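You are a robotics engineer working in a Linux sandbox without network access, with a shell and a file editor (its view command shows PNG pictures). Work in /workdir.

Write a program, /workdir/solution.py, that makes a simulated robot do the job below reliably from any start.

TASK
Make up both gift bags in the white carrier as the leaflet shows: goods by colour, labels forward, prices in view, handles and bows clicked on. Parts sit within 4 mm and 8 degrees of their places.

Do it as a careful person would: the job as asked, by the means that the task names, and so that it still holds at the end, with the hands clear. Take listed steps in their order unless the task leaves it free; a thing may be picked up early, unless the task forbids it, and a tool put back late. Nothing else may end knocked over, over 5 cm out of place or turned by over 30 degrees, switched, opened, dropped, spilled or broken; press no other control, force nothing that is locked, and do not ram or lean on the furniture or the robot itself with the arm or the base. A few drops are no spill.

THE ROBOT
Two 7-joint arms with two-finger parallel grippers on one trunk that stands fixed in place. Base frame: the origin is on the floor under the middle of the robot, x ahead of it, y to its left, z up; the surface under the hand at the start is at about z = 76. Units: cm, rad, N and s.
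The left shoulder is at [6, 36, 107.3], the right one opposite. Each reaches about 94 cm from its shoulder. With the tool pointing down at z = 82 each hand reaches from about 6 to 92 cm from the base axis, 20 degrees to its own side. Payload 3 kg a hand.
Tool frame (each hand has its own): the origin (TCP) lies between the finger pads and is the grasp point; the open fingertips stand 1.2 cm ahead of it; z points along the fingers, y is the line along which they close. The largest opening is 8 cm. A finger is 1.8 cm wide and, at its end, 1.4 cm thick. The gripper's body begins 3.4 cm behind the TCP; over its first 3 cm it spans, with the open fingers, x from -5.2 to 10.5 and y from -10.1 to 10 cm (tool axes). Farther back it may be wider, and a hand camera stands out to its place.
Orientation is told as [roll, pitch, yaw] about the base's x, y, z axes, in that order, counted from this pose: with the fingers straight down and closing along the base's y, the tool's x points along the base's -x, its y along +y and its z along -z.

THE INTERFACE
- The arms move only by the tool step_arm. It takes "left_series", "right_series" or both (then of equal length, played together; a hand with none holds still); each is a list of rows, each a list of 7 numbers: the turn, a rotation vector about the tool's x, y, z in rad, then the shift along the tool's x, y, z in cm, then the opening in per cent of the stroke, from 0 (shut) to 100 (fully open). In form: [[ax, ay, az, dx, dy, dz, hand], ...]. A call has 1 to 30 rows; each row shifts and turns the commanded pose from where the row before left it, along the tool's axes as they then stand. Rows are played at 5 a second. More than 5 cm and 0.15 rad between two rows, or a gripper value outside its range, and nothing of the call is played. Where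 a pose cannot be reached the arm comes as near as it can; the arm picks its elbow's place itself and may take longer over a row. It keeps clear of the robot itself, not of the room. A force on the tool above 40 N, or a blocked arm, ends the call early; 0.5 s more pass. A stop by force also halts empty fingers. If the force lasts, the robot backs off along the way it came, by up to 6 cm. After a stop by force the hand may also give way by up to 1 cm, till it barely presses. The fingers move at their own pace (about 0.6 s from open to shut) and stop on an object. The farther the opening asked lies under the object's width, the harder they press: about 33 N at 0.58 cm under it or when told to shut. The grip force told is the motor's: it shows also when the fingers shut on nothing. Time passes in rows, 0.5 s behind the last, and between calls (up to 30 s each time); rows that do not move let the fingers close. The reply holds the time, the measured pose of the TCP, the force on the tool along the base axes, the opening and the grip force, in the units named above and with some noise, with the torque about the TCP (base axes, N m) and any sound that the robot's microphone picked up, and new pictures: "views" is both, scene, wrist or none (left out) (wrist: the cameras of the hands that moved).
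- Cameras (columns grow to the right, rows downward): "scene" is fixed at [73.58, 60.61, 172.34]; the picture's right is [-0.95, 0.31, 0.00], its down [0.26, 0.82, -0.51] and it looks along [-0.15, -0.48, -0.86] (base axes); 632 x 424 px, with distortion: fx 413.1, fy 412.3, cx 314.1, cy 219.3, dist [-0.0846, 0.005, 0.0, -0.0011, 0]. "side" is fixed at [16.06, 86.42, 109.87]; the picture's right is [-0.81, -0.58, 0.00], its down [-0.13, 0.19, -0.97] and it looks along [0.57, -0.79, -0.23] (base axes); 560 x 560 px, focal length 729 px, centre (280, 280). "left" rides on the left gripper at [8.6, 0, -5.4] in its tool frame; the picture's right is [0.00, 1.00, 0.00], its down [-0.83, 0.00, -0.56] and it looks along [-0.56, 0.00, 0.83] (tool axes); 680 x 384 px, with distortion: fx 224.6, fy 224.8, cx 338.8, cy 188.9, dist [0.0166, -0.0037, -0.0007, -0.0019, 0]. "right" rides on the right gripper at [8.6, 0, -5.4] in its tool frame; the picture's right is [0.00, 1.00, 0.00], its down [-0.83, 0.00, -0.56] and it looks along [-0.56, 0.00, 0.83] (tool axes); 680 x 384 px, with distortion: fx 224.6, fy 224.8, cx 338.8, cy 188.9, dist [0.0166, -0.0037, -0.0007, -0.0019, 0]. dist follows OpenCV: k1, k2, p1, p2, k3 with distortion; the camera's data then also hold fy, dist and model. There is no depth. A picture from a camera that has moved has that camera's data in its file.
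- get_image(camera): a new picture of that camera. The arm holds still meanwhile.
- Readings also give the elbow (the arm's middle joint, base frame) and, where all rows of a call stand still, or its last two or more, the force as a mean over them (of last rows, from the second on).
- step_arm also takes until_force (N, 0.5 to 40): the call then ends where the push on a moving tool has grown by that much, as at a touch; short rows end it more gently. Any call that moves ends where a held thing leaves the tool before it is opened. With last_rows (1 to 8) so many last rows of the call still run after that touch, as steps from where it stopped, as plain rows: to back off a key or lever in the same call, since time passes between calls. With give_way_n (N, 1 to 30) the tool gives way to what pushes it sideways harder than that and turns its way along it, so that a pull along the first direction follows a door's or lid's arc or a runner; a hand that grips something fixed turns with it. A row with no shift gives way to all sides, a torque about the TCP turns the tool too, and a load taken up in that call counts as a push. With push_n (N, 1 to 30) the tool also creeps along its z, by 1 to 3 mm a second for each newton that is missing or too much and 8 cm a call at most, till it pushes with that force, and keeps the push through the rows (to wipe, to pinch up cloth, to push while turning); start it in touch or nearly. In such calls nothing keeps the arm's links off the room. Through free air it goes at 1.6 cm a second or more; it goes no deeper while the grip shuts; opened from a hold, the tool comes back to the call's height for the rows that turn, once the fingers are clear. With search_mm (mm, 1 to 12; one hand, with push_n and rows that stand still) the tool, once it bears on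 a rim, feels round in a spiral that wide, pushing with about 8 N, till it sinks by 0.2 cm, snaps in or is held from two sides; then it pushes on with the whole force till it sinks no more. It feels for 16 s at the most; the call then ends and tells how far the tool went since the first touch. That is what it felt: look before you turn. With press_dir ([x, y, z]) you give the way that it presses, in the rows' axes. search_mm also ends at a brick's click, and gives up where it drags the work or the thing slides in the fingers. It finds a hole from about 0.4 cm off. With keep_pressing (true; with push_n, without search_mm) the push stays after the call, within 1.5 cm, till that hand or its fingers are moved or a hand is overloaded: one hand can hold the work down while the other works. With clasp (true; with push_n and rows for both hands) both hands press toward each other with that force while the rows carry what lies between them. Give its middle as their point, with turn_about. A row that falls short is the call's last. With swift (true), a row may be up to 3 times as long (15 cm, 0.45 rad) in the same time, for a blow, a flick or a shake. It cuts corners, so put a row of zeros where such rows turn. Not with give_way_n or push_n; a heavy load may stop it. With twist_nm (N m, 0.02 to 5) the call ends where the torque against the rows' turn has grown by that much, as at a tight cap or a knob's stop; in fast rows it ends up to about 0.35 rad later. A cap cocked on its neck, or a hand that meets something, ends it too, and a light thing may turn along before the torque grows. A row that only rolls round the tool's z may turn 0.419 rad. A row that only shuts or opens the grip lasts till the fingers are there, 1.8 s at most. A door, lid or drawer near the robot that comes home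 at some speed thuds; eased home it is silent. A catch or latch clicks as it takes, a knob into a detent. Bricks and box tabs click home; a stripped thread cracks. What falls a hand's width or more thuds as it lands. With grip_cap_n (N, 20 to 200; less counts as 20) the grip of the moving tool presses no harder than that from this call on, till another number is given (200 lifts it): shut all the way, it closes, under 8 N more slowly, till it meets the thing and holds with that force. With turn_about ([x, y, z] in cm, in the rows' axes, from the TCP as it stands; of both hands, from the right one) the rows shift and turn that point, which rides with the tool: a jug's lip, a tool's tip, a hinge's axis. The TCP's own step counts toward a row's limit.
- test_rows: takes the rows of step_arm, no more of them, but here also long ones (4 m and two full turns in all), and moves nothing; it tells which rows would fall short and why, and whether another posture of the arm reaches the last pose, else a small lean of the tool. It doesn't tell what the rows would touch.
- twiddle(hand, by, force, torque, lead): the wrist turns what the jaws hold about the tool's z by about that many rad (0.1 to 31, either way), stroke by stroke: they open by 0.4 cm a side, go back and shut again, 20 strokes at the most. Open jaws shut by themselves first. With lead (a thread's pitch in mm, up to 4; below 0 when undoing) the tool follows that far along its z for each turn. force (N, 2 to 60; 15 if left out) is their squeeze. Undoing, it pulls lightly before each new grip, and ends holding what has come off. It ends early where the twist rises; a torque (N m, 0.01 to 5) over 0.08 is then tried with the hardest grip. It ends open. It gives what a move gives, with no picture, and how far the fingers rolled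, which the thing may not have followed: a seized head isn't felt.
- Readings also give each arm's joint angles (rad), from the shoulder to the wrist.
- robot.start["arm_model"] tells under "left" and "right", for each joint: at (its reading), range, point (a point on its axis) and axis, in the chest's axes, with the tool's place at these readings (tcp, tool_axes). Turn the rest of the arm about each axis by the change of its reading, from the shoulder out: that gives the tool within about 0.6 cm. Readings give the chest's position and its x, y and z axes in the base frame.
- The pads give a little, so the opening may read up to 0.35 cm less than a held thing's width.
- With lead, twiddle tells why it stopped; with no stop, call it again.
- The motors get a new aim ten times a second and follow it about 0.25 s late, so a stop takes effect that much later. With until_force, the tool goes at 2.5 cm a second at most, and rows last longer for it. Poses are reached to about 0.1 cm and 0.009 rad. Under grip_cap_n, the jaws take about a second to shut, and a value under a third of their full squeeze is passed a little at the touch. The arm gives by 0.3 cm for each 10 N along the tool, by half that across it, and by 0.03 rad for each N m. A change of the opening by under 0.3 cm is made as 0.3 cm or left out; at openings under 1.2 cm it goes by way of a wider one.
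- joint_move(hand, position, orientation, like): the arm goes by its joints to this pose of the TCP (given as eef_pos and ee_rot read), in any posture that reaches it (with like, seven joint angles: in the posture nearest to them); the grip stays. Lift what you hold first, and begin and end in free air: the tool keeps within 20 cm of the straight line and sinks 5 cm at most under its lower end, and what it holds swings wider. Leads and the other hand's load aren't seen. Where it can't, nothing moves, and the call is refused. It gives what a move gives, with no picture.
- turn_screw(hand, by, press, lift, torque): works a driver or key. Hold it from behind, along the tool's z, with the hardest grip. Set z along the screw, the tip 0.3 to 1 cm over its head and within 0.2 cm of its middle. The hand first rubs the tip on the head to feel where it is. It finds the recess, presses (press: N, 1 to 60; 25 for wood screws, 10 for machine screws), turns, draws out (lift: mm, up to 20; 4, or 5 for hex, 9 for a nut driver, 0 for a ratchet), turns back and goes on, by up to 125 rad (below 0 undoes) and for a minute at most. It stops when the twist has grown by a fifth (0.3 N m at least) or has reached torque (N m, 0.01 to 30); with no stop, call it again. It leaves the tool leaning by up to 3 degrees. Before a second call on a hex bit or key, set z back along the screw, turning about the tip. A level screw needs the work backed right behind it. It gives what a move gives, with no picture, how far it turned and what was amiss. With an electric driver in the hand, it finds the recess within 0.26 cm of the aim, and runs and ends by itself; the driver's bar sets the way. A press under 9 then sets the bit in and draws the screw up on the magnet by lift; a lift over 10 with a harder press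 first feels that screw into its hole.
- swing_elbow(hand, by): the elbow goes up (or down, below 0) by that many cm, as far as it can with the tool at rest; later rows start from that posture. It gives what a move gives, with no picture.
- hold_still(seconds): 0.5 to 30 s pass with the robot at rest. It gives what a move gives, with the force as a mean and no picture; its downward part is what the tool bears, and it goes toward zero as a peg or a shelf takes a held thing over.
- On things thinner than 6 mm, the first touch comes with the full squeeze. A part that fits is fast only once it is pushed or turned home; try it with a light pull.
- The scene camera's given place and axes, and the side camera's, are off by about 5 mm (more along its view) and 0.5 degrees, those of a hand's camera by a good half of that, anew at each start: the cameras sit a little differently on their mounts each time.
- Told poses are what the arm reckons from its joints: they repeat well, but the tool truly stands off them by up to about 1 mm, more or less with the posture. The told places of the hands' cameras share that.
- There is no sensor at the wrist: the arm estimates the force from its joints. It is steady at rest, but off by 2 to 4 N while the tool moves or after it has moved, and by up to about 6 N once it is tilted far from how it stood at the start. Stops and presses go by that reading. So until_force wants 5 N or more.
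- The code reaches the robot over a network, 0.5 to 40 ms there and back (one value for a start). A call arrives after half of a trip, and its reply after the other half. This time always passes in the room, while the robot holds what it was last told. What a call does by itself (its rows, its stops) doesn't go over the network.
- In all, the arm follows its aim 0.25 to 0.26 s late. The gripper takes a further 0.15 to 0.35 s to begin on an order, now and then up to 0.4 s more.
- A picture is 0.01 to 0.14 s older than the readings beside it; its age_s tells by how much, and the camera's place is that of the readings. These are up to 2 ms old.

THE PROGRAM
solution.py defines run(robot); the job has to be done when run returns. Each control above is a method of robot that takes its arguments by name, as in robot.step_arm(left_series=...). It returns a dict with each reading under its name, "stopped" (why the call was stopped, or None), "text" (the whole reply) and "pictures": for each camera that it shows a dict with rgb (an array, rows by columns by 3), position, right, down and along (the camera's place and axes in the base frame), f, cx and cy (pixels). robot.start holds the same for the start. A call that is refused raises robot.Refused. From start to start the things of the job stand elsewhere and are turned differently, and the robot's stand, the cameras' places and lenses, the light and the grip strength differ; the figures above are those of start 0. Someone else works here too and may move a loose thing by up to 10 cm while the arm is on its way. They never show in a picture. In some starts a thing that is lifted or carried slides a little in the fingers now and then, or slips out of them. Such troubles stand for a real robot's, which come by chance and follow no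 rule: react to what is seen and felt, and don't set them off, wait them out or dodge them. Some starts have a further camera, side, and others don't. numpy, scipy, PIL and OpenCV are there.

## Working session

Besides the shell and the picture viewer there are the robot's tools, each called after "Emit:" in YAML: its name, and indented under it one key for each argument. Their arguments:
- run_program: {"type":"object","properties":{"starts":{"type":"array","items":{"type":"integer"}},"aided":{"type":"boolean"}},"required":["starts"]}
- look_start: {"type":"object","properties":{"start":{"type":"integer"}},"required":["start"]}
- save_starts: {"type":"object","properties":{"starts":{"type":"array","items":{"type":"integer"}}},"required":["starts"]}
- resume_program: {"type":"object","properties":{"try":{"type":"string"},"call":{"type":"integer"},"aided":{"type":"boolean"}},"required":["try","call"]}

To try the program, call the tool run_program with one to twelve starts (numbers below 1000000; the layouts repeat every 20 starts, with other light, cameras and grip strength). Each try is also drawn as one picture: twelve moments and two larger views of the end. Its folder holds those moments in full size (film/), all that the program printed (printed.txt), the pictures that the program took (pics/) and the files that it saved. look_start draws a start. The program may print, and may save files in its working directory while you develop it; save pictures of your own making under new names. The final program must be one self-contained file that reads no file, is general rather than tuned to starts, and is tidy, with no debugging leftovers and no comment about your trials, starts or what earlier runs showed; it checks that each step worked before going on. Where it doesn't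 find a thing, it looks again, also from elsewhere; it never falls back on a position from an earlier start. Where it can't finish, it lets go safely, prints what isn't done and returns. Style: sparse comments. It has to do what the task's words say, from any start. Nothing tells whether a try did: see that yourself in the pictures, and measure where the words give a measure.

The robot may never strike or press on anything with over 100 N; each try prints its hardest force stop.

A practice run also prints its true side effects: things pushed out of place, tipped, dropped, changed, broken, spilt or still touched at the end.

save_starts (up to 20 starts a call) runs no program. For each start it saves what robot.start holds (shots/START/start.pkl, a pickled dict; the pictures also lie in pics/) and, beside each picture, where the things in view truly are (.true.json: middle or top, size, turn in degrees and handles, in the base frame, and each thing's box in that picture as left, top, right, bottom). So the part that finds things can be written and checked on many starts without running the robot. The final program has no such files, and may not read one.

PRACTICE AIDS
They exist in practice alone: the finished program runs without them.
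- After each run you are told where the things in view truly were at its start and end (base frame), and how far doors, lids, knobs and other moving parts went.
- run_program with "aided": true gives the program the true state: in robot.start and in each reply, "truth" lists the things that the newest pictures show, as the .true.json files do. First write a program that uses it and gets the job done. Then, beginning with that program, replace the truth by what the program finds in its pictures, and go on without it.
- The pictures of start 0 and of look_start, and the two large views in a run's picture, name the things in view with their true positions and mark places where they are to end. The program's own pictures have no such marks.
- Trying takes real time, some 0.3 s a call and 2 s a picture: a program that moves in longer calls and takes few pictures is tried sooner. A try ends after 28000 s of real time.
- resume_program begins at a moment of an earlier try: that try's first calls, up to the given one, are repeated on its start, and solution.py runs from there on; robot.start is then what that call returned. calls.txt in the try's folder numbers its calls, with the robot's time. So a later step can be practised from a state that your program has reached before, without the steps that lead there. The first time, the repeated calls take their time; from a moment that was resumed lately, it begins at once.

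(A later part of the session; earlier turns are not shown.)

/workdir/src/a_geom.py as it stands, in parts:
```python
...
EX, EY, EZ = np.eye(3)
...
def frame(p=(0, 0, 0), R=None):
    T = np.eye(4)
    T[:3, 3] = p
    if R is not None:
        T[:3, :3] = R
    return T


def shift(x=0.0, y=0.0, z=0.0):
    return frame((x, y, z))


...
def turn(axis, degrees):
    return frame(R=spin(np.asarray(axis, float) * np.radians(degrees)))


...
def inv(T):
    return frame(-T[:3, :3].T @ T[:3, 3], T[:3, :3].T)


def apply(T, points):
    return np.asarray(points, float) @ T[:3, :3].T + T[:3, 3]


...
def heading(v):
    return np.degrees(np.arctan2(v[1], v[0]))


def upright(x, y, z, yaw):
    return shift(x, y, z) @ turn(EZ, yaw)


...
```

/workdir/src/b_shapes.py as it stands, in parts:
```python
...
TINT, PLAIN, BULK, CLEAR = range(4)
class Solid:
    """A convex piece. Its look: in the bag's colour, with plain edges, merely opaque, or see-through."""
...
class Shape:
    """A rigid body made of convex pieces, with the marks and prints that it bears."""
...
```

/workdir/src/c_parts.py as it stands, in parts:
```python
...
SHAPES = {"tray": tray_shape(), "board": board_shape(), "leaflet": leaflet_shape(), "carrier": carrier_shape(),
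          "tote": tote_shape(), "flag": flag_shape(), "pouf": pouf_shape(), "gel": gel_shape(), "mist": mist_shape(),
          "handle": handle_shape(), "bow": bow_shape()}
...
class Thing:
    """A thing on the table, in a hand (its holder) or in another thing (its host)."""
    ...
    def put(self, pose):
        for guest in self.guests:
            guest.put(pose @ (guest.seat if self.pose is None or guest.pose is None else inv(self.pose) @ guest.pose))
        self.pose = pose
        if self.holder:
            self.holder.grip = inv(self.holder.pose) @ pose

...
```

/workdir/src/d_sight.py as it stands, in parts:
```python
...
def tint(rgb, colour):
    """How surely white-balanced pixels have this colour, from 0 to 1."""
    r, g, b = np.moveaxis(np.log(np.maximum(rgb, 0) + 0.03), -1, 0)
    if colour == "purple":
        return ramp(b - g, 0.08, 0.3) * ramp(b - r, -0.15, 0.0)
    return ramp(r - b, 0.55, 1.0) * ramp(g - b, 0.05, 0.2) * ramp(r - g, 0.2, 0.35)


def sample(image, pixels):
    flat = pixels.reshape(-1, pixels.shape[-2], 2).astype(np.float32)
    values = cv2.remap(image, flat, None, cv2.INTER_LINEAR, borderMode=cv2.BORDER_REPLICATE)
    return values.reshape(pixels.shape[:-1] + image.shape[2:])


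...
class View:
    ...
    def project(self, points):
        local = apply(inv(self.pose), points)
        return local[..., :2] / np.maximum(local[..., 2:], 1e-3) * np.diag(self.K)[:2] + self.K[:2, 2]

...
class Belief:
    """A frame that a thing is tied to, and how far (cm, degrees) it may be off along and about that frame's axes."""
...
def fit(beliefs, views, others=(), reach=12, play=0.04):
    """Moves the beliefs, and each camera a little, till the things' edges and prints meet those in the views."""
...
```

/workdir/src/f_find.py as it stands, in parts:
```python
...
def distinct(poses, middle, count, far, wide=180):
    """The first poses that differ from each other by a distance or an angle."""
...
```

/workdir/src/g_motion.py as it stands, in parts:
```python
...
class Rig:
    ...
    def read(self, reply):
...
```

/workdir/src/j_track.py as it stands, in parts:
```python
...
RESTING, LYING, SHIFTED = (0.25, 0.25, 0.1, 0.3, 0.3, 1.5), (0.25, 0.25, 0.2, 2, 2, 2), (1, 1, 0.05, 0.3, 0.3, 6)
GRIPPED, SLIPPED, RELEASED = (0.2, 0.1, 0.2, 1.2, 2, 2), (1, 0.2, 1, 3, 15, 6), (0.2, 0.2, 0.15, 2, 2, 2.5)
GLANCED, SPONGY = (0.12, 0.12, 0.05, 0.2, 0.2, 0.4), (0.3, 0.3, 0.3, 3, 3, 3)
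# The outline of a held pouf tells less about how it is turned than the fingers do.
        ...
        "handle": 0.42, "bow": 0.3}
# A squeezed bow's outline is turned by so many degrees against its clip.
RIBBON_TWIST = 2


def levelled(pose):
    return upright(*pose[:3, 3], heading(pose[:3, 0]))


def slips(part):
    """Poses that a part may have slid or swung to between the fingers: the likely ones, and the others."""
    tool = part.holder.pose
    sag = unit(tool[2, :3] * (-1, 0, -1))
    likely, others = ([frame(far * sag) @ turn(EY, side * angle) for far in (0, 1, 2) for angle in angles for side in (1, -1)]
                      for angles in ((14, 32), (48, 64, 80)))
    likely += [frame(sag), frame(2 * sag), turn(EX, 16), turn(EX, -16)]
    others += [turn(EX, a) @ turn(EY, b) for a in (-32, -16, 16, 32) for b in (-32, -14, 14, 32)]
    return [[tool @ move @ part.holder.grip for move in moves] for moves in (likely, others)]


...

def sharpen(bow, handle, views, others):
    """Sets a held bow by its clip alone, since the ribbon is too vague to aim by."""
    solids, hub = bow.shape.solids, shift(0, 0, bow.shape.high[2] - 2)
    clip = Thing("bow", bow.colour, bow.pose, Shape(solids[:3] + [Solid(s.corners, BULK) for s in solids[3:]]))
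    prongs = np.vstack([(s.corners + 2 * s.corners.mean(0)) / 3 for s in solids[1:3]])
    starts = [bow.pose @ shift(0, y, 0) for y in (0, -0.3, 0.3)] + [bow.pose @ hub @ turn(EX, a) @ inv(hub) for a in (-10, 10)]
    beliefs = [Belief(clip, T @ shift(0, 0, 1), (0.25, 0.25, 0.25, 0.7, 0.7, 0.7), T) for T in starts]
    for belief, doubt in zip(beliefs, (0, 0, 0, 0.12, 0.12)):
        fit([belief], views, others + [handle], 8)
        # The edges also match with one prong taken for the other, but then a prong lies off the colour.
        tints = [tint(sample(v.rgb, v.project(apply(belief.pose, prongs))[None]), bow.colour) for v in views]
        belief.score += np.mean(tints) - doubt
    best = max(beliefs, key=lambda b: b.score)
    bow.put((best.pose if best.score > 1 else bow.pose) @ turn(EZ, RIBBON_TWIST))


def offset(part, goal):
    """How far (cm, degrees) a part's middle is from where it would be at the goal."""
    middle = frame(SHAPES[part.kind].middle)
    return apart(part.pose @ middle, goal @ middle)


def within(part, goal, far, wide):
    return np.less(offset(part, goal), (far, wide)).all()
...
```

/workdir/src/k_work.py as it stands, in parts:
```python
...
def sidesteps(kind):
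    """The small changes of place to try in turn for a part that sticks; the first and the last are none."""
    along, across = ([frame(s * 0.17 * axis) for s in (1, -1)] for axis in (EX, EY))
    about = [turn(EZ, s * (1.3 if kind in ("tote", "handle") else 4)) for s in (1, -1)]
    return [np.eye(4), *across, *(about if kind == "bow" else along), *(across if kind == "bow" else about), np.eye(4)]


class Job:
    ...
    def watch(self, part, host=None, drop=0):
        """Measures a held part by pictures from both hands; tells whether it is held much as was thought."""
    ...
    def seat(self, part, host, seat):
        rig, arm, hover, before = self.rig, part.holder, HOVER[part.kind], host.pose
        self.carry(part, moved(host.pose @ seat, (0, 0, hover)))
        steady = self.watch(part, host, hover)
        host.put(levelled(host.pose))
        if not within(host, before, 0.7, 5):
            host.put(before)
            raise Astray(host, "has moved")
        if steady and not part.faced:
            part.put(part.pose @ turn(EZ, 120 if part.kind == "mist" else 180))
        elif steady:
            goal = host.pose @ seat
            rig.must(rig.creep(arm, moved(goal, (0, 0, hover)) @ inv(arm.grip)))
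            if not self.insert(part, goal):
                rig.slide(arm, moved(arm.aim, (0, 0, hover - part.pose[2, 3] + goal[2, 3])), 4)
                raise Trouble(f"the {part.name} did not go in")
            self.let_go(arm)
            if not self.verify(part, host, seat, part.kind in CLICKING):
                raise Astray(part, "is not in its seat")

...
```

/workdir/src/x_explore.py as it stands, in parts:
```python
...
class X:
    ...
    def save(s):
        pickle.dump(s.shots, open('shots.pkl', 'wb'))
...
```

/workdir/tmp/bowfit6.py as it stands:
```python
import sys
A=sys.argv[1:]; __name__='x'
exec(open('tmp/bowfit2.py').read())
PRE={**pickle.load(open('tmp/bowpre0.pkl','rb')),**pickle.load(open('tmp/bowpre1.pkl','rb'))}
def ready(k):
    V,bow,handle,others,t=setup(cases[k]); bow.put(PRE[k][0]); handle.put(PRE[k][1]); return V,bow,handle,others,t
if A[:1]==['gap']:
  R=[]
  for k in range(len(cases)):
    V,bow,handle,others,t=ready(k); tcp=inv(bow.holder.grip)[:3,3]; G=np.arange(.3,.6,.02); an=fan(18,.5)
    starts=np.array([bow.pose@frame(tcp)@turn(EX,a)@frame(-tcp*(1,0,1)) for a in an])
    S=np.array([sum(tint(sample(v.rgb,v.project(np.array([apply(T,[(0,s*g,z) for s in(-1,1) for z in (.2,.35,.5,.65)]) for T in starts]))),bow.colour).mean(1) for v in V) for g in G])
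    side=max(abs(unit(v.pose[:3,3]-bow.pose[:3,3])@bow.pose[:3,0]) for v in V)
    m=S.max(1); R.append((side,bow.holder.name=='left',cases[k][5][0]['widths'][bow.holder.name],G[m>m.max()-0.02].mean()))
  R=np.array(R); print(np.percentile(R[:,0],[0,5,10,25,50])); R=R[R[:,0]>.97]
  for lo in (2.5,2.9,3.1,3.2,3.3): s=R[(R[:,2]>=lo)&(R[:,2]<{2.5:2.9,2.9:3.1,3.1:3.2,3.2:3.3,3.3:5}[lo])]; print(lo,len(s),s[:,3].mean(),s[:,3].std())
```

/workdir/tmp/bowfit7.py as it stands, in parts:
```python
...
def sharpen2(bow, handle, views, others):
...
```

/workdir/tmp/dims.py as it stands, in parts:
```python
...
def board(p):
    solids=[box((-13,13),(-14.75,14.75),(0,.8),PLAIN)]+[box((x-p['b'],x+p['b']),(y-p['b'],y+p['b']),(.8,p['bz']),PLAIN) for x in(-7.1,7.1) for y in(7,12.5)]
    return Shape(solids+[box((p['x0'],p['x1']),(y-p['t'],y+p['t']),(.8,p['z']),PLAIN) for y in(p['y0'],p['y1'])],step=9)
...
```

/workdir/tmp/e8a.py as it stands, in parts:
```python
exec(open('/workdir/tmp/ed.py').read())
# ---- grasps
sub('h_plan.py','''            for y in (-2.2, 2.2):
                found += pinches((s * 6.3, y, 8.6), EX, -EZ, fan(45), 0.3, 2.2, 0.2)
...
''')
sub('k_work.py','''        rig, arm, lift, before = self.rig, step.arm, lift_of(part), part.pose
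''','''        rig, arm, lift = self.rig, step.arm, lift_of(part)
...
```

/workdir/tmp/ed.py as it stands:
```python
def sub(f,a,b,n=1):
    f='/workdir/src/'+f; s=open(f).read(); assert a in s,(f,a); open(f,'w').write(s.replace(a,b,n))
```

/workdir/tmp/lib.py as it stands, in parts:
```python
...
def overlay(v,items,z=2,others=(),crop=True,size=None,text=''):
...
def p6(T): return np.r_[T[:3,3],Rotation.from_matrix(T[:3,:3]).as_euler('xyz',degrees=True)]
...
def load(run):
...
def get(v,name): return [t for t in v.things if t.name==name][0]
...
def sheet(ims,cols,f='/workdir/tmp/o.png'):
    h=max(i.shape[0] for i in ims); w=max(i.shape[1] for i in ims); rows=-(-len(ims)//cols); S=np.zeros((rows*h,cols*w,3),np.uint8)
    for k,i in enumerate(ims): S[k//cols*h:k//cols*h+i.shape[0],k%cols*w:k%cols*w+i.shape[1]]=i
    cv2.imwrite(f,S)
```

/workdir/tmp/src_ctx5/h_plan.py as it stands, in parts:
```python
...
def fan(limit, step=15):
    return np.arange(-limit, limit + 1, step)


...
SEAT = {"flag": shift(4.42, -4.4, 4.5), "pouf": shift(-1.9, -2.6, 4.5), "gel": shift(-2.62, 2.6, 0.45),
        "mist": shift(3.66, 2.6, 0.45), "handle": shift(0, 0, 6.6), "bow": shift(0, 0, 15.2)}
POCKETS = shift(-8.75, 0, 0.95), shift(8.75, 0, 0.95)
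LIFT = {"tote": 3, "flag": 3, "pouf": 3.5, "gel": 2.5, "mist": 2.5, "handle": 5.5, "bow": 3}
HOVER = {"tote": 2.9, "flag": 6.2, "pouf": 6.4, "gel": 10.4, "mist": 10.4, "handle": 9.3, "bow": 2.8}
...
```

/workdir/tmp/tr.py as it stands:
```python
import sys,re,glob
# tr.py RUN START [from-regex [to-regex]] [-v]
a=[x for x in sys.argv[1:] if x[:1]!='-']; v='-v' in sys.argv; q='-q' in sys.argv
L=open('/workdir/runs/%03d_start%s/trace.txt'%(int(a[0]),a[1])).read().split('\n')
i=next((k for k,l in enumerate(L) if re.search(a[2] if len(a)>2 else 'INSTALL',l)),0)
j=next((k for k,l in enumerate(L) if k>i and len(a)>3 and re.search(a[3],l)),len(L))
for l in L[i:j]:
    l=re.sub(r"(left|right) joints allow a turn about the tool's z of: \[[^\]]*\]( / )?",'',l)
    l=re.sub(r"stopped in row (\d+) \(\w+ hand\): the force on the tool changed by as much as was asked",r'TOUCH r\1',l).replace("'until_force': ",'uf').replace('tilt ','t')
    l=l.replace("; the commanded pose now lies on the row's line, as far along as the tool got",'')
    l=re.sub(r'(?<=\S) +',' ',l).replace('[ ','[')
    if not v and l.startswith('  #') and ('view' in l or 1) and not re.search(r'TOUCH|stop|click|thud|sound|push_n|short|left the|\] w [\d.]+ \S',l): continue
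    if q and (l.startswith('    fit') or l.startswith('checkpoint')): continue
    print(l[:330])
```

```bash
cd /workdir && cat src/m_main.py; cat tmp/bowseq.py; python tmp/tr.py 045 259 "PURPLE BOW" "ORANGE BOW" -q | cut -c1-170 | head -70
```

```text
# ---------------------------------------------------------------- the job

Task = namedtuple("Task", "stage parts host seat")


def tasks(rig, named):
    """What the leaflet shows, in its order: for each seat the parts that will do, and the thing that it is in."""
    left, right = colours_shown(named["leaflet"], rig.overview)
    found = [Task(1, [named[f"{colour} tote"]], named["carrier"], pocket)
             for colour, pocket in ((right, POCKETS[1]), (left, POCKETS[0]))]
    order = [(2, kind, colour) for colour in (right, left) for kind in ("flag", "pouf")]
    order += [(stage, kind, colour) for stage, kind in ((3, "gel"), (3, "mist"), (4, "handle"), (5, "bow"))
              for colour in (left, right)]
    for stage, kind, colour in order:
        parts = [t for t in rig.things if t.kind == kind and t.colour in (None, colour)]
        found.append(Task(stage, parts, named[f"{colour} {'handle' if kind == 'bow' else 'tote'}"], SEAT[kind]))
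    return found


def is_done(task):
    return any(part.host is task.host and part.placed for part in task.parts)


def is_ready(task):
    return task.host.pose is not None and (task.host.placed or task.stage == 1)


def handiest(rig, task):
    def cost(part):
        step = part.pose is not None and plan(rig, part, task.host.pose @ task.seat)
        return step.cost if step else np.inf
    free = [part for part in task.parts if part.host is task.host] or [part for part in task.parts if not part.placed]
    return min(free, key=cost) if len(free) > 1 else free[0]


def work(rig, todo):
    job, tries = Job(rig), np.zeros(len(todo))
    # A lying bottle is stood up first, while the bags are not yet in the way.
    for bottle in rig.known():
        if bottle.kind in BOTTLES and not standing(bottle.pose):
            job.install(bottle)
    while True:
        due = [i for i, task in enumerate(todo) if tries[i] < 3 and is_ready(task) and not is_done(task)]
        if not due:
            return
        i = min(due, key=lambda i: (todo[i].stage, tries[i]))
        tries[i] += 1
        job.install(handiest(rig, todo[i]), todo[i].host, todo[i].seat)


def run(robot):
    rig, todo = Rig(robot), []
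    try:
        take_stock(rig)
        named = {t.name: t for t in rig.things}
        rig.must(named["leaflet"].pose is None and "the leaflet was not found")
        todo = tasks(rig, named)
        work(rig, todo)
    except Trouble as trouble:
        print(trouble)
    with suppress(Trouble):
        rig.withdraw()
    undone = [f"{task.parts[0].name} onto {task.host.name}" for task in todo if not is_done(task)]
    undone += [f"the {thing.name} sits askew" for thing in rig.things if thing.placed and thing.askew]
    print("Both bags are made up." if todo and not undone else "Not done: " + (", ".join(undone) or "both bags"))
import glob,re,collections
C=collections.Counter(); first=[]
for f in sorted(glob.glob('runs/0[1-4]*/trace.txt')):
    if int(f[5:8])<19: continue
    L=open(f).read().split('\n'); i=0
    for i,l in enumerate(L):
        if re.match(r' (purple|orange) bow seat',l):
            seq=[]; e=[]
            for m in L[i+1:]:
                if re.match(r' (purple|orange) bow (verify|seat)|   !!',m): break
                if m.startswith('   height'): seq.append(m.split()[1])
                if 'heard' in m: seq.append('*')
                k=re.search(r"until_force': (13|21|31)",m)
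                if k: seq.append('P'+k[1])
                k=re.search(r'fit (clip|.* handle).*err \[\s*(\S+)',m)
                if k: e.append(float(k[2]))
            ok='verify' in m; n=sum(s[0] not in '*P' for s in seq)
            if not seq: continue
            C[ok,n]+=1
            if ok and n==1: first.append((float([s for s in seq if s[0] not in '*P'][0]),seq[0]=='*',e[1]-e[0] if len(e)>1 else 0))
            else: print(f[5:-10],l.split()[0][0],'ok' if ok else 'NO','%.2f'%(e[1]-e[0]) if len(e)>1 else '','|',' '.join(seq))
print(sorted(C.items()))
import numpy as np
F=np.array(first); print(np.percentile(F[F[:,1]==0,0],[0,5,25,50,75,95,100]),F[:,1].sum(),F[:,2].mean(),F[:,2].std())
PURPLE BOW INSTALL
 purple bow inspect
    find purple bow True s0.49 [57.16 -13.76 79.58|110.3 5.9 172.9] err [-0.02 -0.12 0.17] yaw 0.9 t110.2/108
 purple bow fetch left pass c8.3 w1.8 [0.00 1.00 0.12|0.0 -88.2 90.0]
 purple bow hand_over left pass c5.2 w1.8 [-0.03 1.14 -0.01|5.5 -88.0 84.5]
 purple bow seat
  #459 1012.4 r 7 {uf6} [69.08 16.72 105.13] F [0.4 -1.4 0.2] w 3.16 TOUCH r5
   height 1.32
  #465 1020.4 r 10 {uf6} [69.33 16.76 103.65] F [0.7 -1.3 0.8] w 3.16 TOUCH r8
   height -0.16
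  #466 1022.5 r 11 {uf13} [69.38 16.72 103.57] F [-0.2 -1.7 1.2] w 3.16 TOUCH r8
  #467 1025.4 r 15 {uf21} [69.36 16.74 103.57] F [0.8 -0.9 0.9] w 3.16 TOUCH r12
  #468 1029.0 r 20 {uf31} [69.38 16.72 103.55] F [1.8 -0.5 1.5] w 3.16 TOUCH r15
   !! seat Trouble the purple bow did not go in
 purple bow seat
  #487 1068.7 r 7 {uf6} [68.52 16.77 105.11] F [0.2 -0.4 1.6] w 3.16 TOUCH r6
   height 1.30
  #491 1073.6 r 8 {uf6} [68.71 16.83 105.11] F [0.3 -1.1 0.9] w 3.16 TOUCH r7
   height 1.29
  #495 1078.4 r 7 {uf6} [68.34 16.85 105.08] F [0.6 -0.8 0.3] w 3.16 TOUCH r6
   height 1.26
  #499 1083.1 r 7 {uf6} [68.61 16.81 105.1 ] F [-0.2 -0.5 -0.3] w 3.16 TOUCH r5
   height 1.28
  #503 1088.1 r 7 {uf6} [68.48 16.89 105.1 ] F [0.5 -0.5 0.5] w 3.16 TOUCH r6
   height 1.28
  #507 1092.9 r 7 {uf6} [68.7 16.81 105.12] F [0.5 -0.8 -0.4] w 3.16 TOUCH r6
   height 1.30
  #511 1097.6 r 7 {uf6} [68.35 16.82 105.11] F [-0.1 -0.3 0.9] w 3.16 TOUCH r5
   height 1.29
  #515 1102.4 r 7 {uf6} [68.51 16.8 105.11] F [1.1 0.1 -0.2] w 3.16 TOUCH r6
   height 1.29
   !! seat Trouble the purple bow did not go in
 purple bow seat
  #531 1136.0 r 7 {uf6} [68.43 16.84 105.13] F [0.6 -0.2 -0.2] w 3.16 TOUCH r5
   height 1.34
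  #535 1140.7 r 7 {uf6} [68.64 16.83 105.13] F [0. -0.8 0. ] w 3.16 TOUCH r5
   height 1.34
  #540 1146.5 r 7 {uf6} [68.32 16.88 105.11] F [0.7 -1.3 0.2] w 3.16 TOUCH r5
   height 1.33
  #544 1151.2 r 7 {uf6} [68.61 16.81 105.11] F [-0.2 -0.2 0.2] w 3.16 TOUCH r5
   height 1.33
  #549 1157.2 r 7 {uf6} [68.39 16.89 105.1 ] F [0.3 -1.5 0. ] w 3.16 TOUCH r5
   height 1.32
  #553 1162.0 r 7 {uf6} [68.63 16.89 105.11] F [0.7 -1.7 0. ] w 3.16 TOUCH r6
   height 1.33
  #557 1167.0 r 7 {uf6} [68.31 16.83 105.13] F [0.6 -0.6 -0.7] w 3.16 TOUCH r6
   height 1.34
  #562 1172.8 r 7 {uf6} [68.47 16.88 105.12] F [0.7 -0.6 0.5] w 3.16 TOUCH r5
   height 1.33
   !! seat Trouble the purple bow did not go in
 purple bow seat
  #578 1206.7 r 7 {uf6} [67.81 16.71 105.09] F [-0.2 -0.3 0.1] w 3.16 TOUCH r6
   height 1.34
  #582 1211.5 r 7 {uf6} [67.99 16.64 105.13] F [-0.2 0.1 -0.7] w 3.16 TOUCH r6
   height 1.37
  #586 1216.6 r 7 {uf6} [67.64 16.62 104.76] F [0.9 0.2 -0.6] w 3.16 TOUCH r7
   height 1.01
  #590 1221.6 r 7 {uf6} [67.72 16.59 104.63] F [0. -1.1 0.4] w 3.16 TOUCH r7
   height 0.87
  #594 1226.4 r 7 {uf6} [67.64 16.73 104.74] F [0.1 -0.4 1.1] w 3.16 TOUCH r7
   height 0.98
  #600 1233.5 r 11 {uf6} [67.86 16.64 104.62] F [-1.5 -0.8 0.7] w 3.16 TOUCH r5
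   height 0.85
  #604 1238.3 r 7 {uf6} [67.64 16.55 104.79] F [2.5 -0.2 0.3] w 3.16 TOUCH r7
   height 1.02
  #608 1243.4 r 7 {uf6} [67.77 16.6 104.63] F [0.6 0.1 0.1] w 3.16 TOUCH r7
   height 0.87
  #609 1245.5 r 11 {uf13} [67.77 16.56 104.62] F [0.7 -1.3 -0.3] w 3.16 TOUCH r8
  #610 1248.3 r 15 {uf21} [67.73 16.58 104.55] F [1.6 -2.4 1.1] w 3.16 TOUCH r11
  #611 1252.3 r 20 {uf31} [67.59 16.73 104.28] F [-0.8 -1.1 2.4] w 3.16 TOUCH r17
```

```bash
cd /workdir && python tmp/bowseq.py | cut -c1-150 | tail -45
```

```text
020_start113 o NO  | *
020_start115 o ok -0.11 | 0.84 0.84 1.30 0.95 0.87 0.34 * P13
021_start121 p ok -0.17 | 0.85 0.87 1.27 0.98 0.22 * P13
021_start122 p ok 0.09 | 0.51 1.14 0.47 0.14 * P13
021_start122 o ok 0.11 | 3.40 3.82 2.17 2.62 1.13 * -0.07
021_start123 p ok -0.11 | 0.86 0.85 1.30 1.00 * 0.09
021_start123 o ok 0.03 | 0.85 0.87 1.21 0.99 * 0.00
021_start124 p ok -0.01 | 0.71 1.07 0.74 0.81 0.06 * P13
021_start127 o ok 0.07 | 1.27 1.30 1.00 1.11 0.86 1.27 0.82 0.81 P13 P21 * P31
021_start128 p ok -0.26 | 1.15 1.20 0.71 0.93 * 0.01
021_start128 o NO 0.49 | 0.71 0.70 0.73 0.53 0.75 0.45 P13 P21 P31
021_start129 p ok -0.24 | 1.14 1.19 0.78 0.91 * -0.00
021_start130 o ok 0.02 | 0.91 0.89 1.24 1.25 * 0.03
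022_start132 o ok 0.07 | 1.19 0.35 * P13
022_start133 p ok 0.13 | 0.78 0.77 0.80 0.25 * P13
022_start135 p ok -0.12 | 0.87 1.26 0.20 * P13
022_start136 o ok -0.11 | 1.18 1.21 0.21 * P13
022_start137 p NO -0.28 | 0.74 0.64 1.28 0.87 0.61 0.54 0.88 0.51 P13 P21 P31
022_start137 p ok -0.20 | 0.75 0.64 1.38 1.00 0.76 0.46 * 0.17
022_start154 o ok 0.01 | 0.72 0.73 1.14 0.87 * -0.04
025_start162 p ok -0.35 | 1.21 1.22 * 0.07
025_start164 p ok -0.14 | 0.90 1.26 0.89 1.04 0.30 * P13
025_start167 o NO 0.26 | 1.38 1.35 1.37 1.36 1.36 1.38 1.36 1.39
025_start167 o NO 0.23 | 1.40 1.38 1.38 1.34 1.39 1.39 1.39 1.37
025_start169 p ok -0.13 | 1.27 0.82 0.82 0.98 0.26 * P13
025_start171 p ok -0.05 | 0.81 0.81 1.26 0.92 0.23 * P13
028_start176 p ok -0.03 | 0.94 0.93 1.31 * 0.15
028_start176 o ok 0.05 | 0.81 0.80 0.91 0.94 * 0.01
040_start201 p NO -0.14 | 1.34 -0.07 P13 P21 P31
040_start201 p NO -0.19 | 1.30 -0.17 P13 P21 P31
040_start201 p NO -0.26 | 1.32 -0.16 P13 P21 P31
040_start201 p NO -0.19 | 1.34 -0.12 P13 P21 P31
040_start201 p NO -0.18 | 1.31 -0.13 P13 P21 P31
040_start209 p ok -0.15 | 0.87 1.16 0.25 * P13
040_start215 p NO -0.32 | 0.71 0.68 1.25 1.24 0.49 0.31 P13 P21 P31
040_start219 p ok -0.22 | 0.79 0.86 0.35 * P13
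045_start225 o ok -0.12 | 0.84 1.24 0.83 0.21 * P13
045_start259 p NO -0.42 | 1.32 -0.16 P13 P21 P31
045_start259 p NO -0.10 | 1.30 1.29 1.26 1.28 1.28 1.30 1.29 1.29
045_start259 p NO -0.07 | 1.34 1.34 1.33 1.33 1.32 1.33 1.34 1.33
045_start259 p NO 0.55 | 1.34 1.37 1.01 0.87 0.98 0.85 1.02 0.87 P13 P21 P31
045_start259 p NO 0.20 | 1.32 1.30 1.30 1.32 1.32 1.31 1.28 1.31
045_start259 o ok -0.04 | 0.89 0.89 1.23 * 0.05
[((False, 0), 2), ((False, 2), 6), ((False, 5), 1), ((False, 6), 2), ((False, 8), 9), ((True, 1), 82), ((True, 2), 4), ((True, 3), 8), ((True, 4), 7),
[0.06   0.08   0.14   0.2    0.23   0.3955 0.45  ] 38.0 -0.07463414634146341 0.09675459429378118
```

```bash
cd /workdir && cat > tmp/bowyaw.py <<'EOF'
import sys
KS=sys.argv[1:]; sys.argv=sys.argv[:1]
exec(open('tmp/bowfit7.py').read())
R=[]
for k in range(len(cases)):
    V,bow,handle,others,t=ready(k); T1=bow.pose; sharpen2(bow,handle,V,others); T=bow.pose; A=bow.holder.pose
    s=np.sign(A[:3,1]@T[:3,1]); ty=heading(s*A[:3,1])-90; w=lambda a:(a+180)%360-180
    G=inv(T)@A
    R.append((k,bow.holder.name=='left',s,np.degrees(np.arctan2(G[0,2],-G[2,2])),*G[[0,2],3],cases[k][5][0]['widths'][bow.holder.name],np.degrees(np.arcsin(s*G[2,1])),w(heading(T[:3,0])-ty),w(t['yaw']-ty),cases[k][2]=='purple'))
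R=np.array(R,float); np.save('tmp/bowyaw.npy',R)
EOF
python tmp/bowyaw.py; python - <<'EOF'
import numpy as np
np.set_printoptions(precision=2,suppress=True,linewidth=170)
R=np.load('/workdir/tmp/bowyaw.npy')
# k left s tilt x z width xtilt fityaw trueyaw purple
e=R[:,9]-R[:,8]
for l in (0,1):
  for s in (-1,1):
    for lo,hi in ((-200,-50),(-50,-20),(-20,20),(20,50),(50,200)):
        m=(R[:,1]==l)&(R[:,2]==s)&(R[:,3]>=lo)&(R[:,3]<hi)
        if m.sum(): print('left' if l else 'right',s,(lo,hi),m.sum(),'fit %.1f+-%.1f true %.1f+-%.1f err %.1f+-%.1f'%(R[m,8].mean(),R[m,8].std(),R[m,9].mean(),R[m,9].std(),e[m].mean(),e[m].std()),'xt %.1f+-%.1f'%(R[m,7].mean(),R[m,7].std()))
print(np.corrcoef(np.c_[e,R[:,1:]].T)[0])
EOF
```

```text
right -1 (-200, -50) 9 fit -2.2+-3.2 true -0.0+-1.7 err 2.2+-2.2 xt -4.8+-2.2
right -1 (-50, -20) 10 fit -0.5+-2.4 true 0.9+-1.8 err 1.4+-1.0 xt 1.5+-4.0
right -1 (-20, 20) 53 fit -3.1+-3.5 true -1.8+-3.0 err 1.3+-1.4 xt 2.1+-3.5
right 1 (-200, -50) 8 fit -1.1+-4.3 true -0.6+-0.4 err 0.5+-4.1 xt -4.6+-6.0
right 1 (-50, -20) 3 fit -1.1+-1.8 true 0.3+-0.9 err 1.5+-0.9 xt -1.2+-1.0
left -1 (20, 50) 9 fit -6.4+-2.9 true -5.5+-0.8 err 0.9+-2.6 xt -4.8+-1.7
left -1 (50, 200) 3 fit -6.0+-3.2 true -6.3+-2.7 err -0.2+-1.1 xt 0.6+-2.1
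left 1 (-20, 20) 50 fit -4.1+-2.9 true -2.7+-3.1 err 1.5+-1.0 xt 2.4+-4.9
left 1 (20, 50) 4 fit -6.0+-2.3 true -5.5+-2.6 err 0.6+-1.2 xt -0.4+-3.2
left 1 (50, 200) 6 fit -7.6+-2.5 true -6.4+-1.6 err 1.2+-1.3 xt -1.1+-4.7
[ 1.   -0.02  0.   -0.09  0.04  0.01 -0.03  0.21 -0.44  0.04  0.02]
```

```bash
cd /workdir && cat > tmp/e.py <<'EOF'
exec(open('tmp/ed.py').read())
s=open('src/j_track.py').read()
a=s.index('def sharpen'); b=s.index('def offset')
s=s[:a]+'''def sharpen(bow, handle, views, others):
    """Sets a held bow by its clip alone, since the ribbon is too vague to aim by."""
    solids = SHAPES["bow"].solids[:3] + [Solid(s.corners, BULK) for s in bow.shape.solids[3:]]
    clip, pinch = Thing("bow", bow.colour, bow.pose, Shape(solids)), inv(bow.holder.grip)[:3, 3]
    marks, hub = [(0, y, z) for y in (-0.5, 0.5, 0) for z in (0.2, 0.35, 0.5, 0.65)], frame(pinch * (1, 0, 1))

    def forked(poses):
        """How clearly two prongs and the gap between them show; edges alone let one prong pass for the other."""
        points = np.array([apply(T, marks) for T in poses])
        own = np.mean([tint(sample(v.rgb, v.project(points)), bow.colour) for v in views], 0)
        return own[:, :8].mean(1) - 0.3 * own[:, 8:].mean(1)

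    leans = np.array([bow.pose @ frame(pinch) @ turn(EX, angle) @ inv(hub) for angle in fan(18, 0.5)])
    beliefs = [Belief(clip, T @ hub, PINCHED, T) for T in distinct(leans[np.argsort(-forked(leans))], (0, 0, 0), 3, 0.35)]
    for belief in beliefs:
        fit([belief], views, others + [handle], 6)
    best, bar = max(beliefs, key=lambda b: b.score + forked([b.pose])[0]), Belief(handle, frame(handle.middle), RESTING)
    fit([best, bar], views, others, 5, 0.1)
    bow.put(best.pose)
    handle.put(bar.pose)


'''+s[b:]
s=s.replace('''# A squeezed bow's outline is turned by so many degrees against its clip.
RIBBON_TWIST = 2
''','').replace('GLANCED, SPONGY = (0.12, 0.12, 0.05, 0.2, 0.2, 0.4), (0.3, 0.3, 0.3, 3, 3, 3)','GLANCED, SPONGY, PINCHED = (0.12, 0.12, 0.05, 0.2, 0.2, 0.4), (0.3, 0.3, 0.3, 3, 3, 3), (0.25, 0.1, 0.25, 2, 0.7, 0.7)')
open('src/j_track.py','w').write(s)
sub('h_plan.py','''"handle": shift(0, 0, 6.6), "bow": shift(0, 0, 15.2)}
''','''"handle": shift(0, 0, 6.6),
        "bow": upright(0, 0, 15.2, -1.5)}  # A squeezed bow's outline is turned a little against its clip.
''')
sub('k_work.py','''    along, across = ([frame(s * 0.17 * axis) for s in (1, -1)] for axis in (EX, EY))
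    about = [turn(EZ, s * (1.3 if kind in ("tote", "handle") else 4)) for s in (1, -1)]
    return [np.eye(4), *across, *(about if kind == "bow" else along), *(across if kind == "bow" else about), np.eye(4)]
''','''    along, across, farther = ([frame(s * step) for s in (1, -1)] for step in (0.17 * EX, 0.17 * EY, 0.45 * EY))
    about = [turn(EZ, s * (1.3 if kind in ("tote", "handle") else 4)) for s in (1, -1)]
    return [np.eye(4), *across, *(about + across + farther + about if kind == "bow" else along + about), np.eye(4)]
''')
sub('k_work.py','''        steady = self.watch(part, host, hover)
        host.put(levelled(host.pose))
''','''        steady, top = self.watch(part, host, hover), shift(0, 0, host.shape.high[2])
        host.put(levelled(host.pose @ top) @ inv(top))
''')
EOF
python tmp/e.py; cat tmp/heave.py; python tmp/tr.py 045 238 "ORANGE HANDLE" "zzz" -v | cut -c1-170 | head -40
```

```text
import json
exec(open('tmp/lib.py').read())
def scores(board,view,others):
    hinge=shift(0,board.shape.low[1],0); out=[]
    for a in (0,3,6,10):
        b=Belief(board,board.pose@hinge,(0.25,0.25,0.1,0.3,0.3,1.5) if a==0 else (.5,.5,0.3,1.2,1.2,2),board.pose@hinge@turn(EX,a)@inv(hinge)); fit([b],[view],others,12)
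        out.append('%.2f/%d@%.1f'%(b.score,b.support,apply(b.pose,(0,10,0))[2]-TABLE))
    return ' '.join(out)
if sys.argv[1]=='pos':
    board=Thing('board',None,upright(90.3,-28.5,76,-90)@inv(HANDLE_SLOTS[1])); ims=[]
    for run in ('043_start222','044_start222'):
        for f in sorted(glob.glob(f'runs/{run}/pics/*.png'))[::1 if '043' in run else 4]:
            j=json.load(open(f[:-3]+'json')); j['rgb']=cv2.imread(f)[...,::-1].copy(); L=Lens(); L.white=np.float32((200,172,150))
            v=View(j,L,[]); v.screens=[(fingers(.5),v.told@inv(CAMERA))]
            print(f[-30:],scores(board,v,[])); ims.append(overlay(v,[(board.shape,board.pose)],z=1,crop=False))
    sheet([ims[1],ims[3]],2)
else:
    for run in sorted(glob.glob('runs/02[125]_*')):
        for v in load(run):
            if v.tag.endswith('handle fetch') and standing(get(v,v.tag[:-6]).pose) and any(t.kind=='board' for t in v.things):
                b=get(v,'board'); print(run[5:],v.tag[0],scores(b,v,[t for t in v.things if t is not b]),flush=True)
ORANGE HANDLE INSTALL
checkpoint 347
 orange handle fetch right pass c9.6 w0.5 [7.10 0.00 10.00|180.0 45.0 -90.0]
  #348 760.5 l 14 [40.06 44.1 112.05] F [-0.4 0.5 0.1] w 7.99 
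  #349 765.1 r 20 [82.12 -51.38 90.92] F [3.6 -1.4 1.5] w 2.39 
  #350 view 88 r
    fit [88] orange handle s0.85 n172 d [0.08 0.00 -0.03|0.1 -0.0 0.1] err [-0.17 -0.01 -0.17] yaw 0.4 t0.6/0 
  #351 766.4 r 3 [82.95 -51.63 89.81] F [4.1 -0.7 2.8] w 2.39 
  #352 768.4 r 7 {uf7} [85.1 -51.71 87.79] F [2.1 -0.9 2.1] w 2.39 
  #353 770.3 r 7 {uf6} [86.15 -51.83 86.71] F [2.6 -0.6 0.4] w 2.39 
  #354 771.8 r 2 [86.16 -51.83 86.72] F [2.2 -1.1 0.7] w 0.57 
   board s0.97 n224
  #355 773.8 r 7 [86.14 -51.83 92.1 ] F [2.1 -0.2 0.9] w 0.57 
  #356 view 89 r
   board s0.00 n0
  #357 777.0 r 13 {uf12} [86.18 -51.92 86.74] F [1.2 -0.6 2.9] w 0.57 
  #358 778.3 r 2 [86.18 -51.91 86.62] F [1.8 0. 2.1] w 2.38 
  #359 780.0 r 6 [81.99 -51.7 90.9 ] F [3.1 -0.7 -0.2] w 2.38 
   !! fetch Astray the orange handle jammed in its board
 orange handle seek
  #360 783.5 r 14 [40.08 -44.22 111.78] F [2.6 -0.3 2. ] w 2.38 
  #361 787.4 r 15 [80.62 -44.72 98.54] F [1.1 0. 1.7] w 7.99 
  #362 view 90 r
  #363 793.2 r 25 [88.23 -45.58 97.03] F [-0.1 -0.1 2.3] w 7.99 
  #364 view 91 r
  #365 800.0 r 30 [82.44 -28.15 106.24] F [0.6 0.3 3.4] w 7.99 
  #366 802.1 r 8 [81.76 -27.06 101.54] F [2. 1.2 2.3] w 7.99 
  #367 view 92 r
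  #368 808.9 r 30 [81.21 -54.15 96.14] F [0.8 -2.1 0.9] w 7.99 
  #369 view 93 r
  #370 812.9 r 16 [64.18 -44.81 93.34] F [2.3 -1.4 2.1] w 7.99 
  #371 view 94 r
    fit [90, 91, 92, 93, 94] orange handle s0.83/0.84 n1110 d [0.05 0.17 0.06|-0.0 0.3 -0.2] err [-0.11 -0.07 -0.12] yaw 0.2 t0.5/1 
 orange handle fetch right pass c9.6 w0.5 [7.10 0.00 10.00|180.0 45.0 -90.0]
  #372 815.8 r 8 [82.3 -51.65 90.84] F [2.6 -2. 1. ] w 2.38 
  #373 view 95 r
    fit [95] orange handle s0.81 n164 d [0.01 -0.07 -0.05|-0.1 -0.1 0.2] err [-0.18 -0.08 -0.17] yaw 0.4 t0.6/1 
  #374 817.0 r 3 [83.02 -51.7 89.87] F [1.7 -0.8 1.4] w 2.38 
  #375 819.1 r 8 {uf7} [85.2 -51.78 87.68] F [2. -1.5 3.6] w 2.38 
  #376 820.9 r 6 {uf6} [86.17 -51.9 86.57] F [1.6 -1.2 2.6] w 2.38 
```

```bash
cd /workdir && cat > tmp/e.py <<'EOF'
exec(open('tmp/ed.py').read())
sub('k_work.py','''        steady, top = self.watch(part, host, hover), shift(0, 0, host.shape.high[2])
        host.put(levelled(host.pose @ top) @ inv(top))
''','''        steady = self.watch(part, host, hover)
        straighten(host)
''')
sub('k_work.py','''            host.put(levelled(host.pose))
''','''            straighten(host)
''')
sub('j_track.py','''def slips(part):''','''def straighten(thing):
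    """Takes a thing to be upright, with its top where it was measured."""
    top = shift(0, 0, thing.shape.high[2])
    thing.put(levelled(thing.pose @ top) @ inv(top))


def slips(part):''')
EOF
python tmp/e.py; cat > tmp/heave2.py <<'EOF'
exec(open('tmp/lib.py').read())
ims=[]
for run in sorted(glob.glob('runs/045_*')):
    n=0
    for v in load(run):
        if v.tag.endswith('handle fetch') and n<8:
            n+=1; board=get(v,'board'); b=Belief(board,frame(board.middle),RESTING); fit([b],[v],[t for t in v.things if t is not board],12)
            print(run[5:],v.id,v.tag[0],'%.2f/%d'%(b.score,b.support),p6(inv(board.pose)@b.pose))
            if '238' in run and v.id in(88,89): ims.append(overlay(v,[(board.shape,b.pose)],z=1,crop=False))
sheet(ims,2)
EOF
python tmp/heave2.py
```

```text
045_start222 84 p 0.88/324 [-0.16 -0.04 -0.01  0.29 -0.07  0.06]
045_start222 85 p 0.91/287 [-0.14 -0.03 -0.01  0.36 -0.08  0.04]
045_start222 86 p 0.89/251 [-0.19 -0.01 -0.02  0.28 -0.1   0.05]
045_start222 97 o 0.86/252 [ 0.01 -0.12 -0.02  0.18 -0.37  0.03]
045_start222 98 o 0.94/185 [-0.08 -0.11 -0.03  0.26 -0.5   0.11]
045_start222 99 o 0.93/195 [-0.06 -0.1  -0.02  0.22 -0.55  0.09]
045_start225 81 p 0.84/339 [ 0.11 -0.03 -0.09  0.09  0.05 -0.  ]
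045_start225 82 p 0.87/333 [ 0.13 -0.04 -0.1   0.14  0.04  0.12]
045_start225 83 p 0.82/314 [ 0.12 -0.02 -0.08  0.18  0.03  0.09]
045_start225 89 o 0.87/371 [ 0.15  0.01 -0.04  0.3  -0.04  0.06]
045_start225 90 o 0.89/350 [ 0.14 -0.03 -0.05  0.23 -0.06  0.05]
045_start225 91 o 0.88/349 [ 0.12  0.04 -0.04  0.24 -0.01  0.04]
045_start238 80 p 0.92/327 [ 0.14  0.01 -0.04  0.16  0.07  0.16]
045_start238 81 p 0.92/275 [ 0.13  0.03 -0.04  0.15 -0.01  0.12]
045_start238 82 p 0.91/252 [ 0.12  0.03 -0.02  0.16  0.05  0.19]
045_start238 88 o 0.97/224 [ 0.13 -0.    0.06 -0.37  0.15  0.42]
045_start238 89 o 0.97/134 [ 0.17 -0.04  0.13 -0.59  0.18  0.3 ]
045_start238 95 o 0.97/222 [ 0.16  0.    0.07 -0.33  0.14  0.27]
045_start238 96 o 0.97/132 [ 0.21  0.    0.16 -0.6   0.15  0.19]
045_start238 102 o 0.97/221 [ 0.21  0.06  0.07 -0.34  0.14  0.16]
045_start259 91 p 0.90/187 [-0.18 -0.03  0.05  0.14 -0.09  0.17]
045_start259 92 p 0.88/155 [-0.2  -0.03  0.04  0.03 -0.1   0.18]
045_start259 93 p 0.85/143 [-0.19 -0.01  0.07  0.06 -0.14  0.12]
045_start259 99 o 0.86/316 [-0.2   0.02  0.07  0.16  0.04 -0.11]
045_start259 100 o 0.89/297 [-0.19  0.03  0.05  0.22 -0.05  0.  ]
045_start259 101 o 0.88/274 [-0.21 -0.    0.08  0.2   0.04 -0.01]
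```

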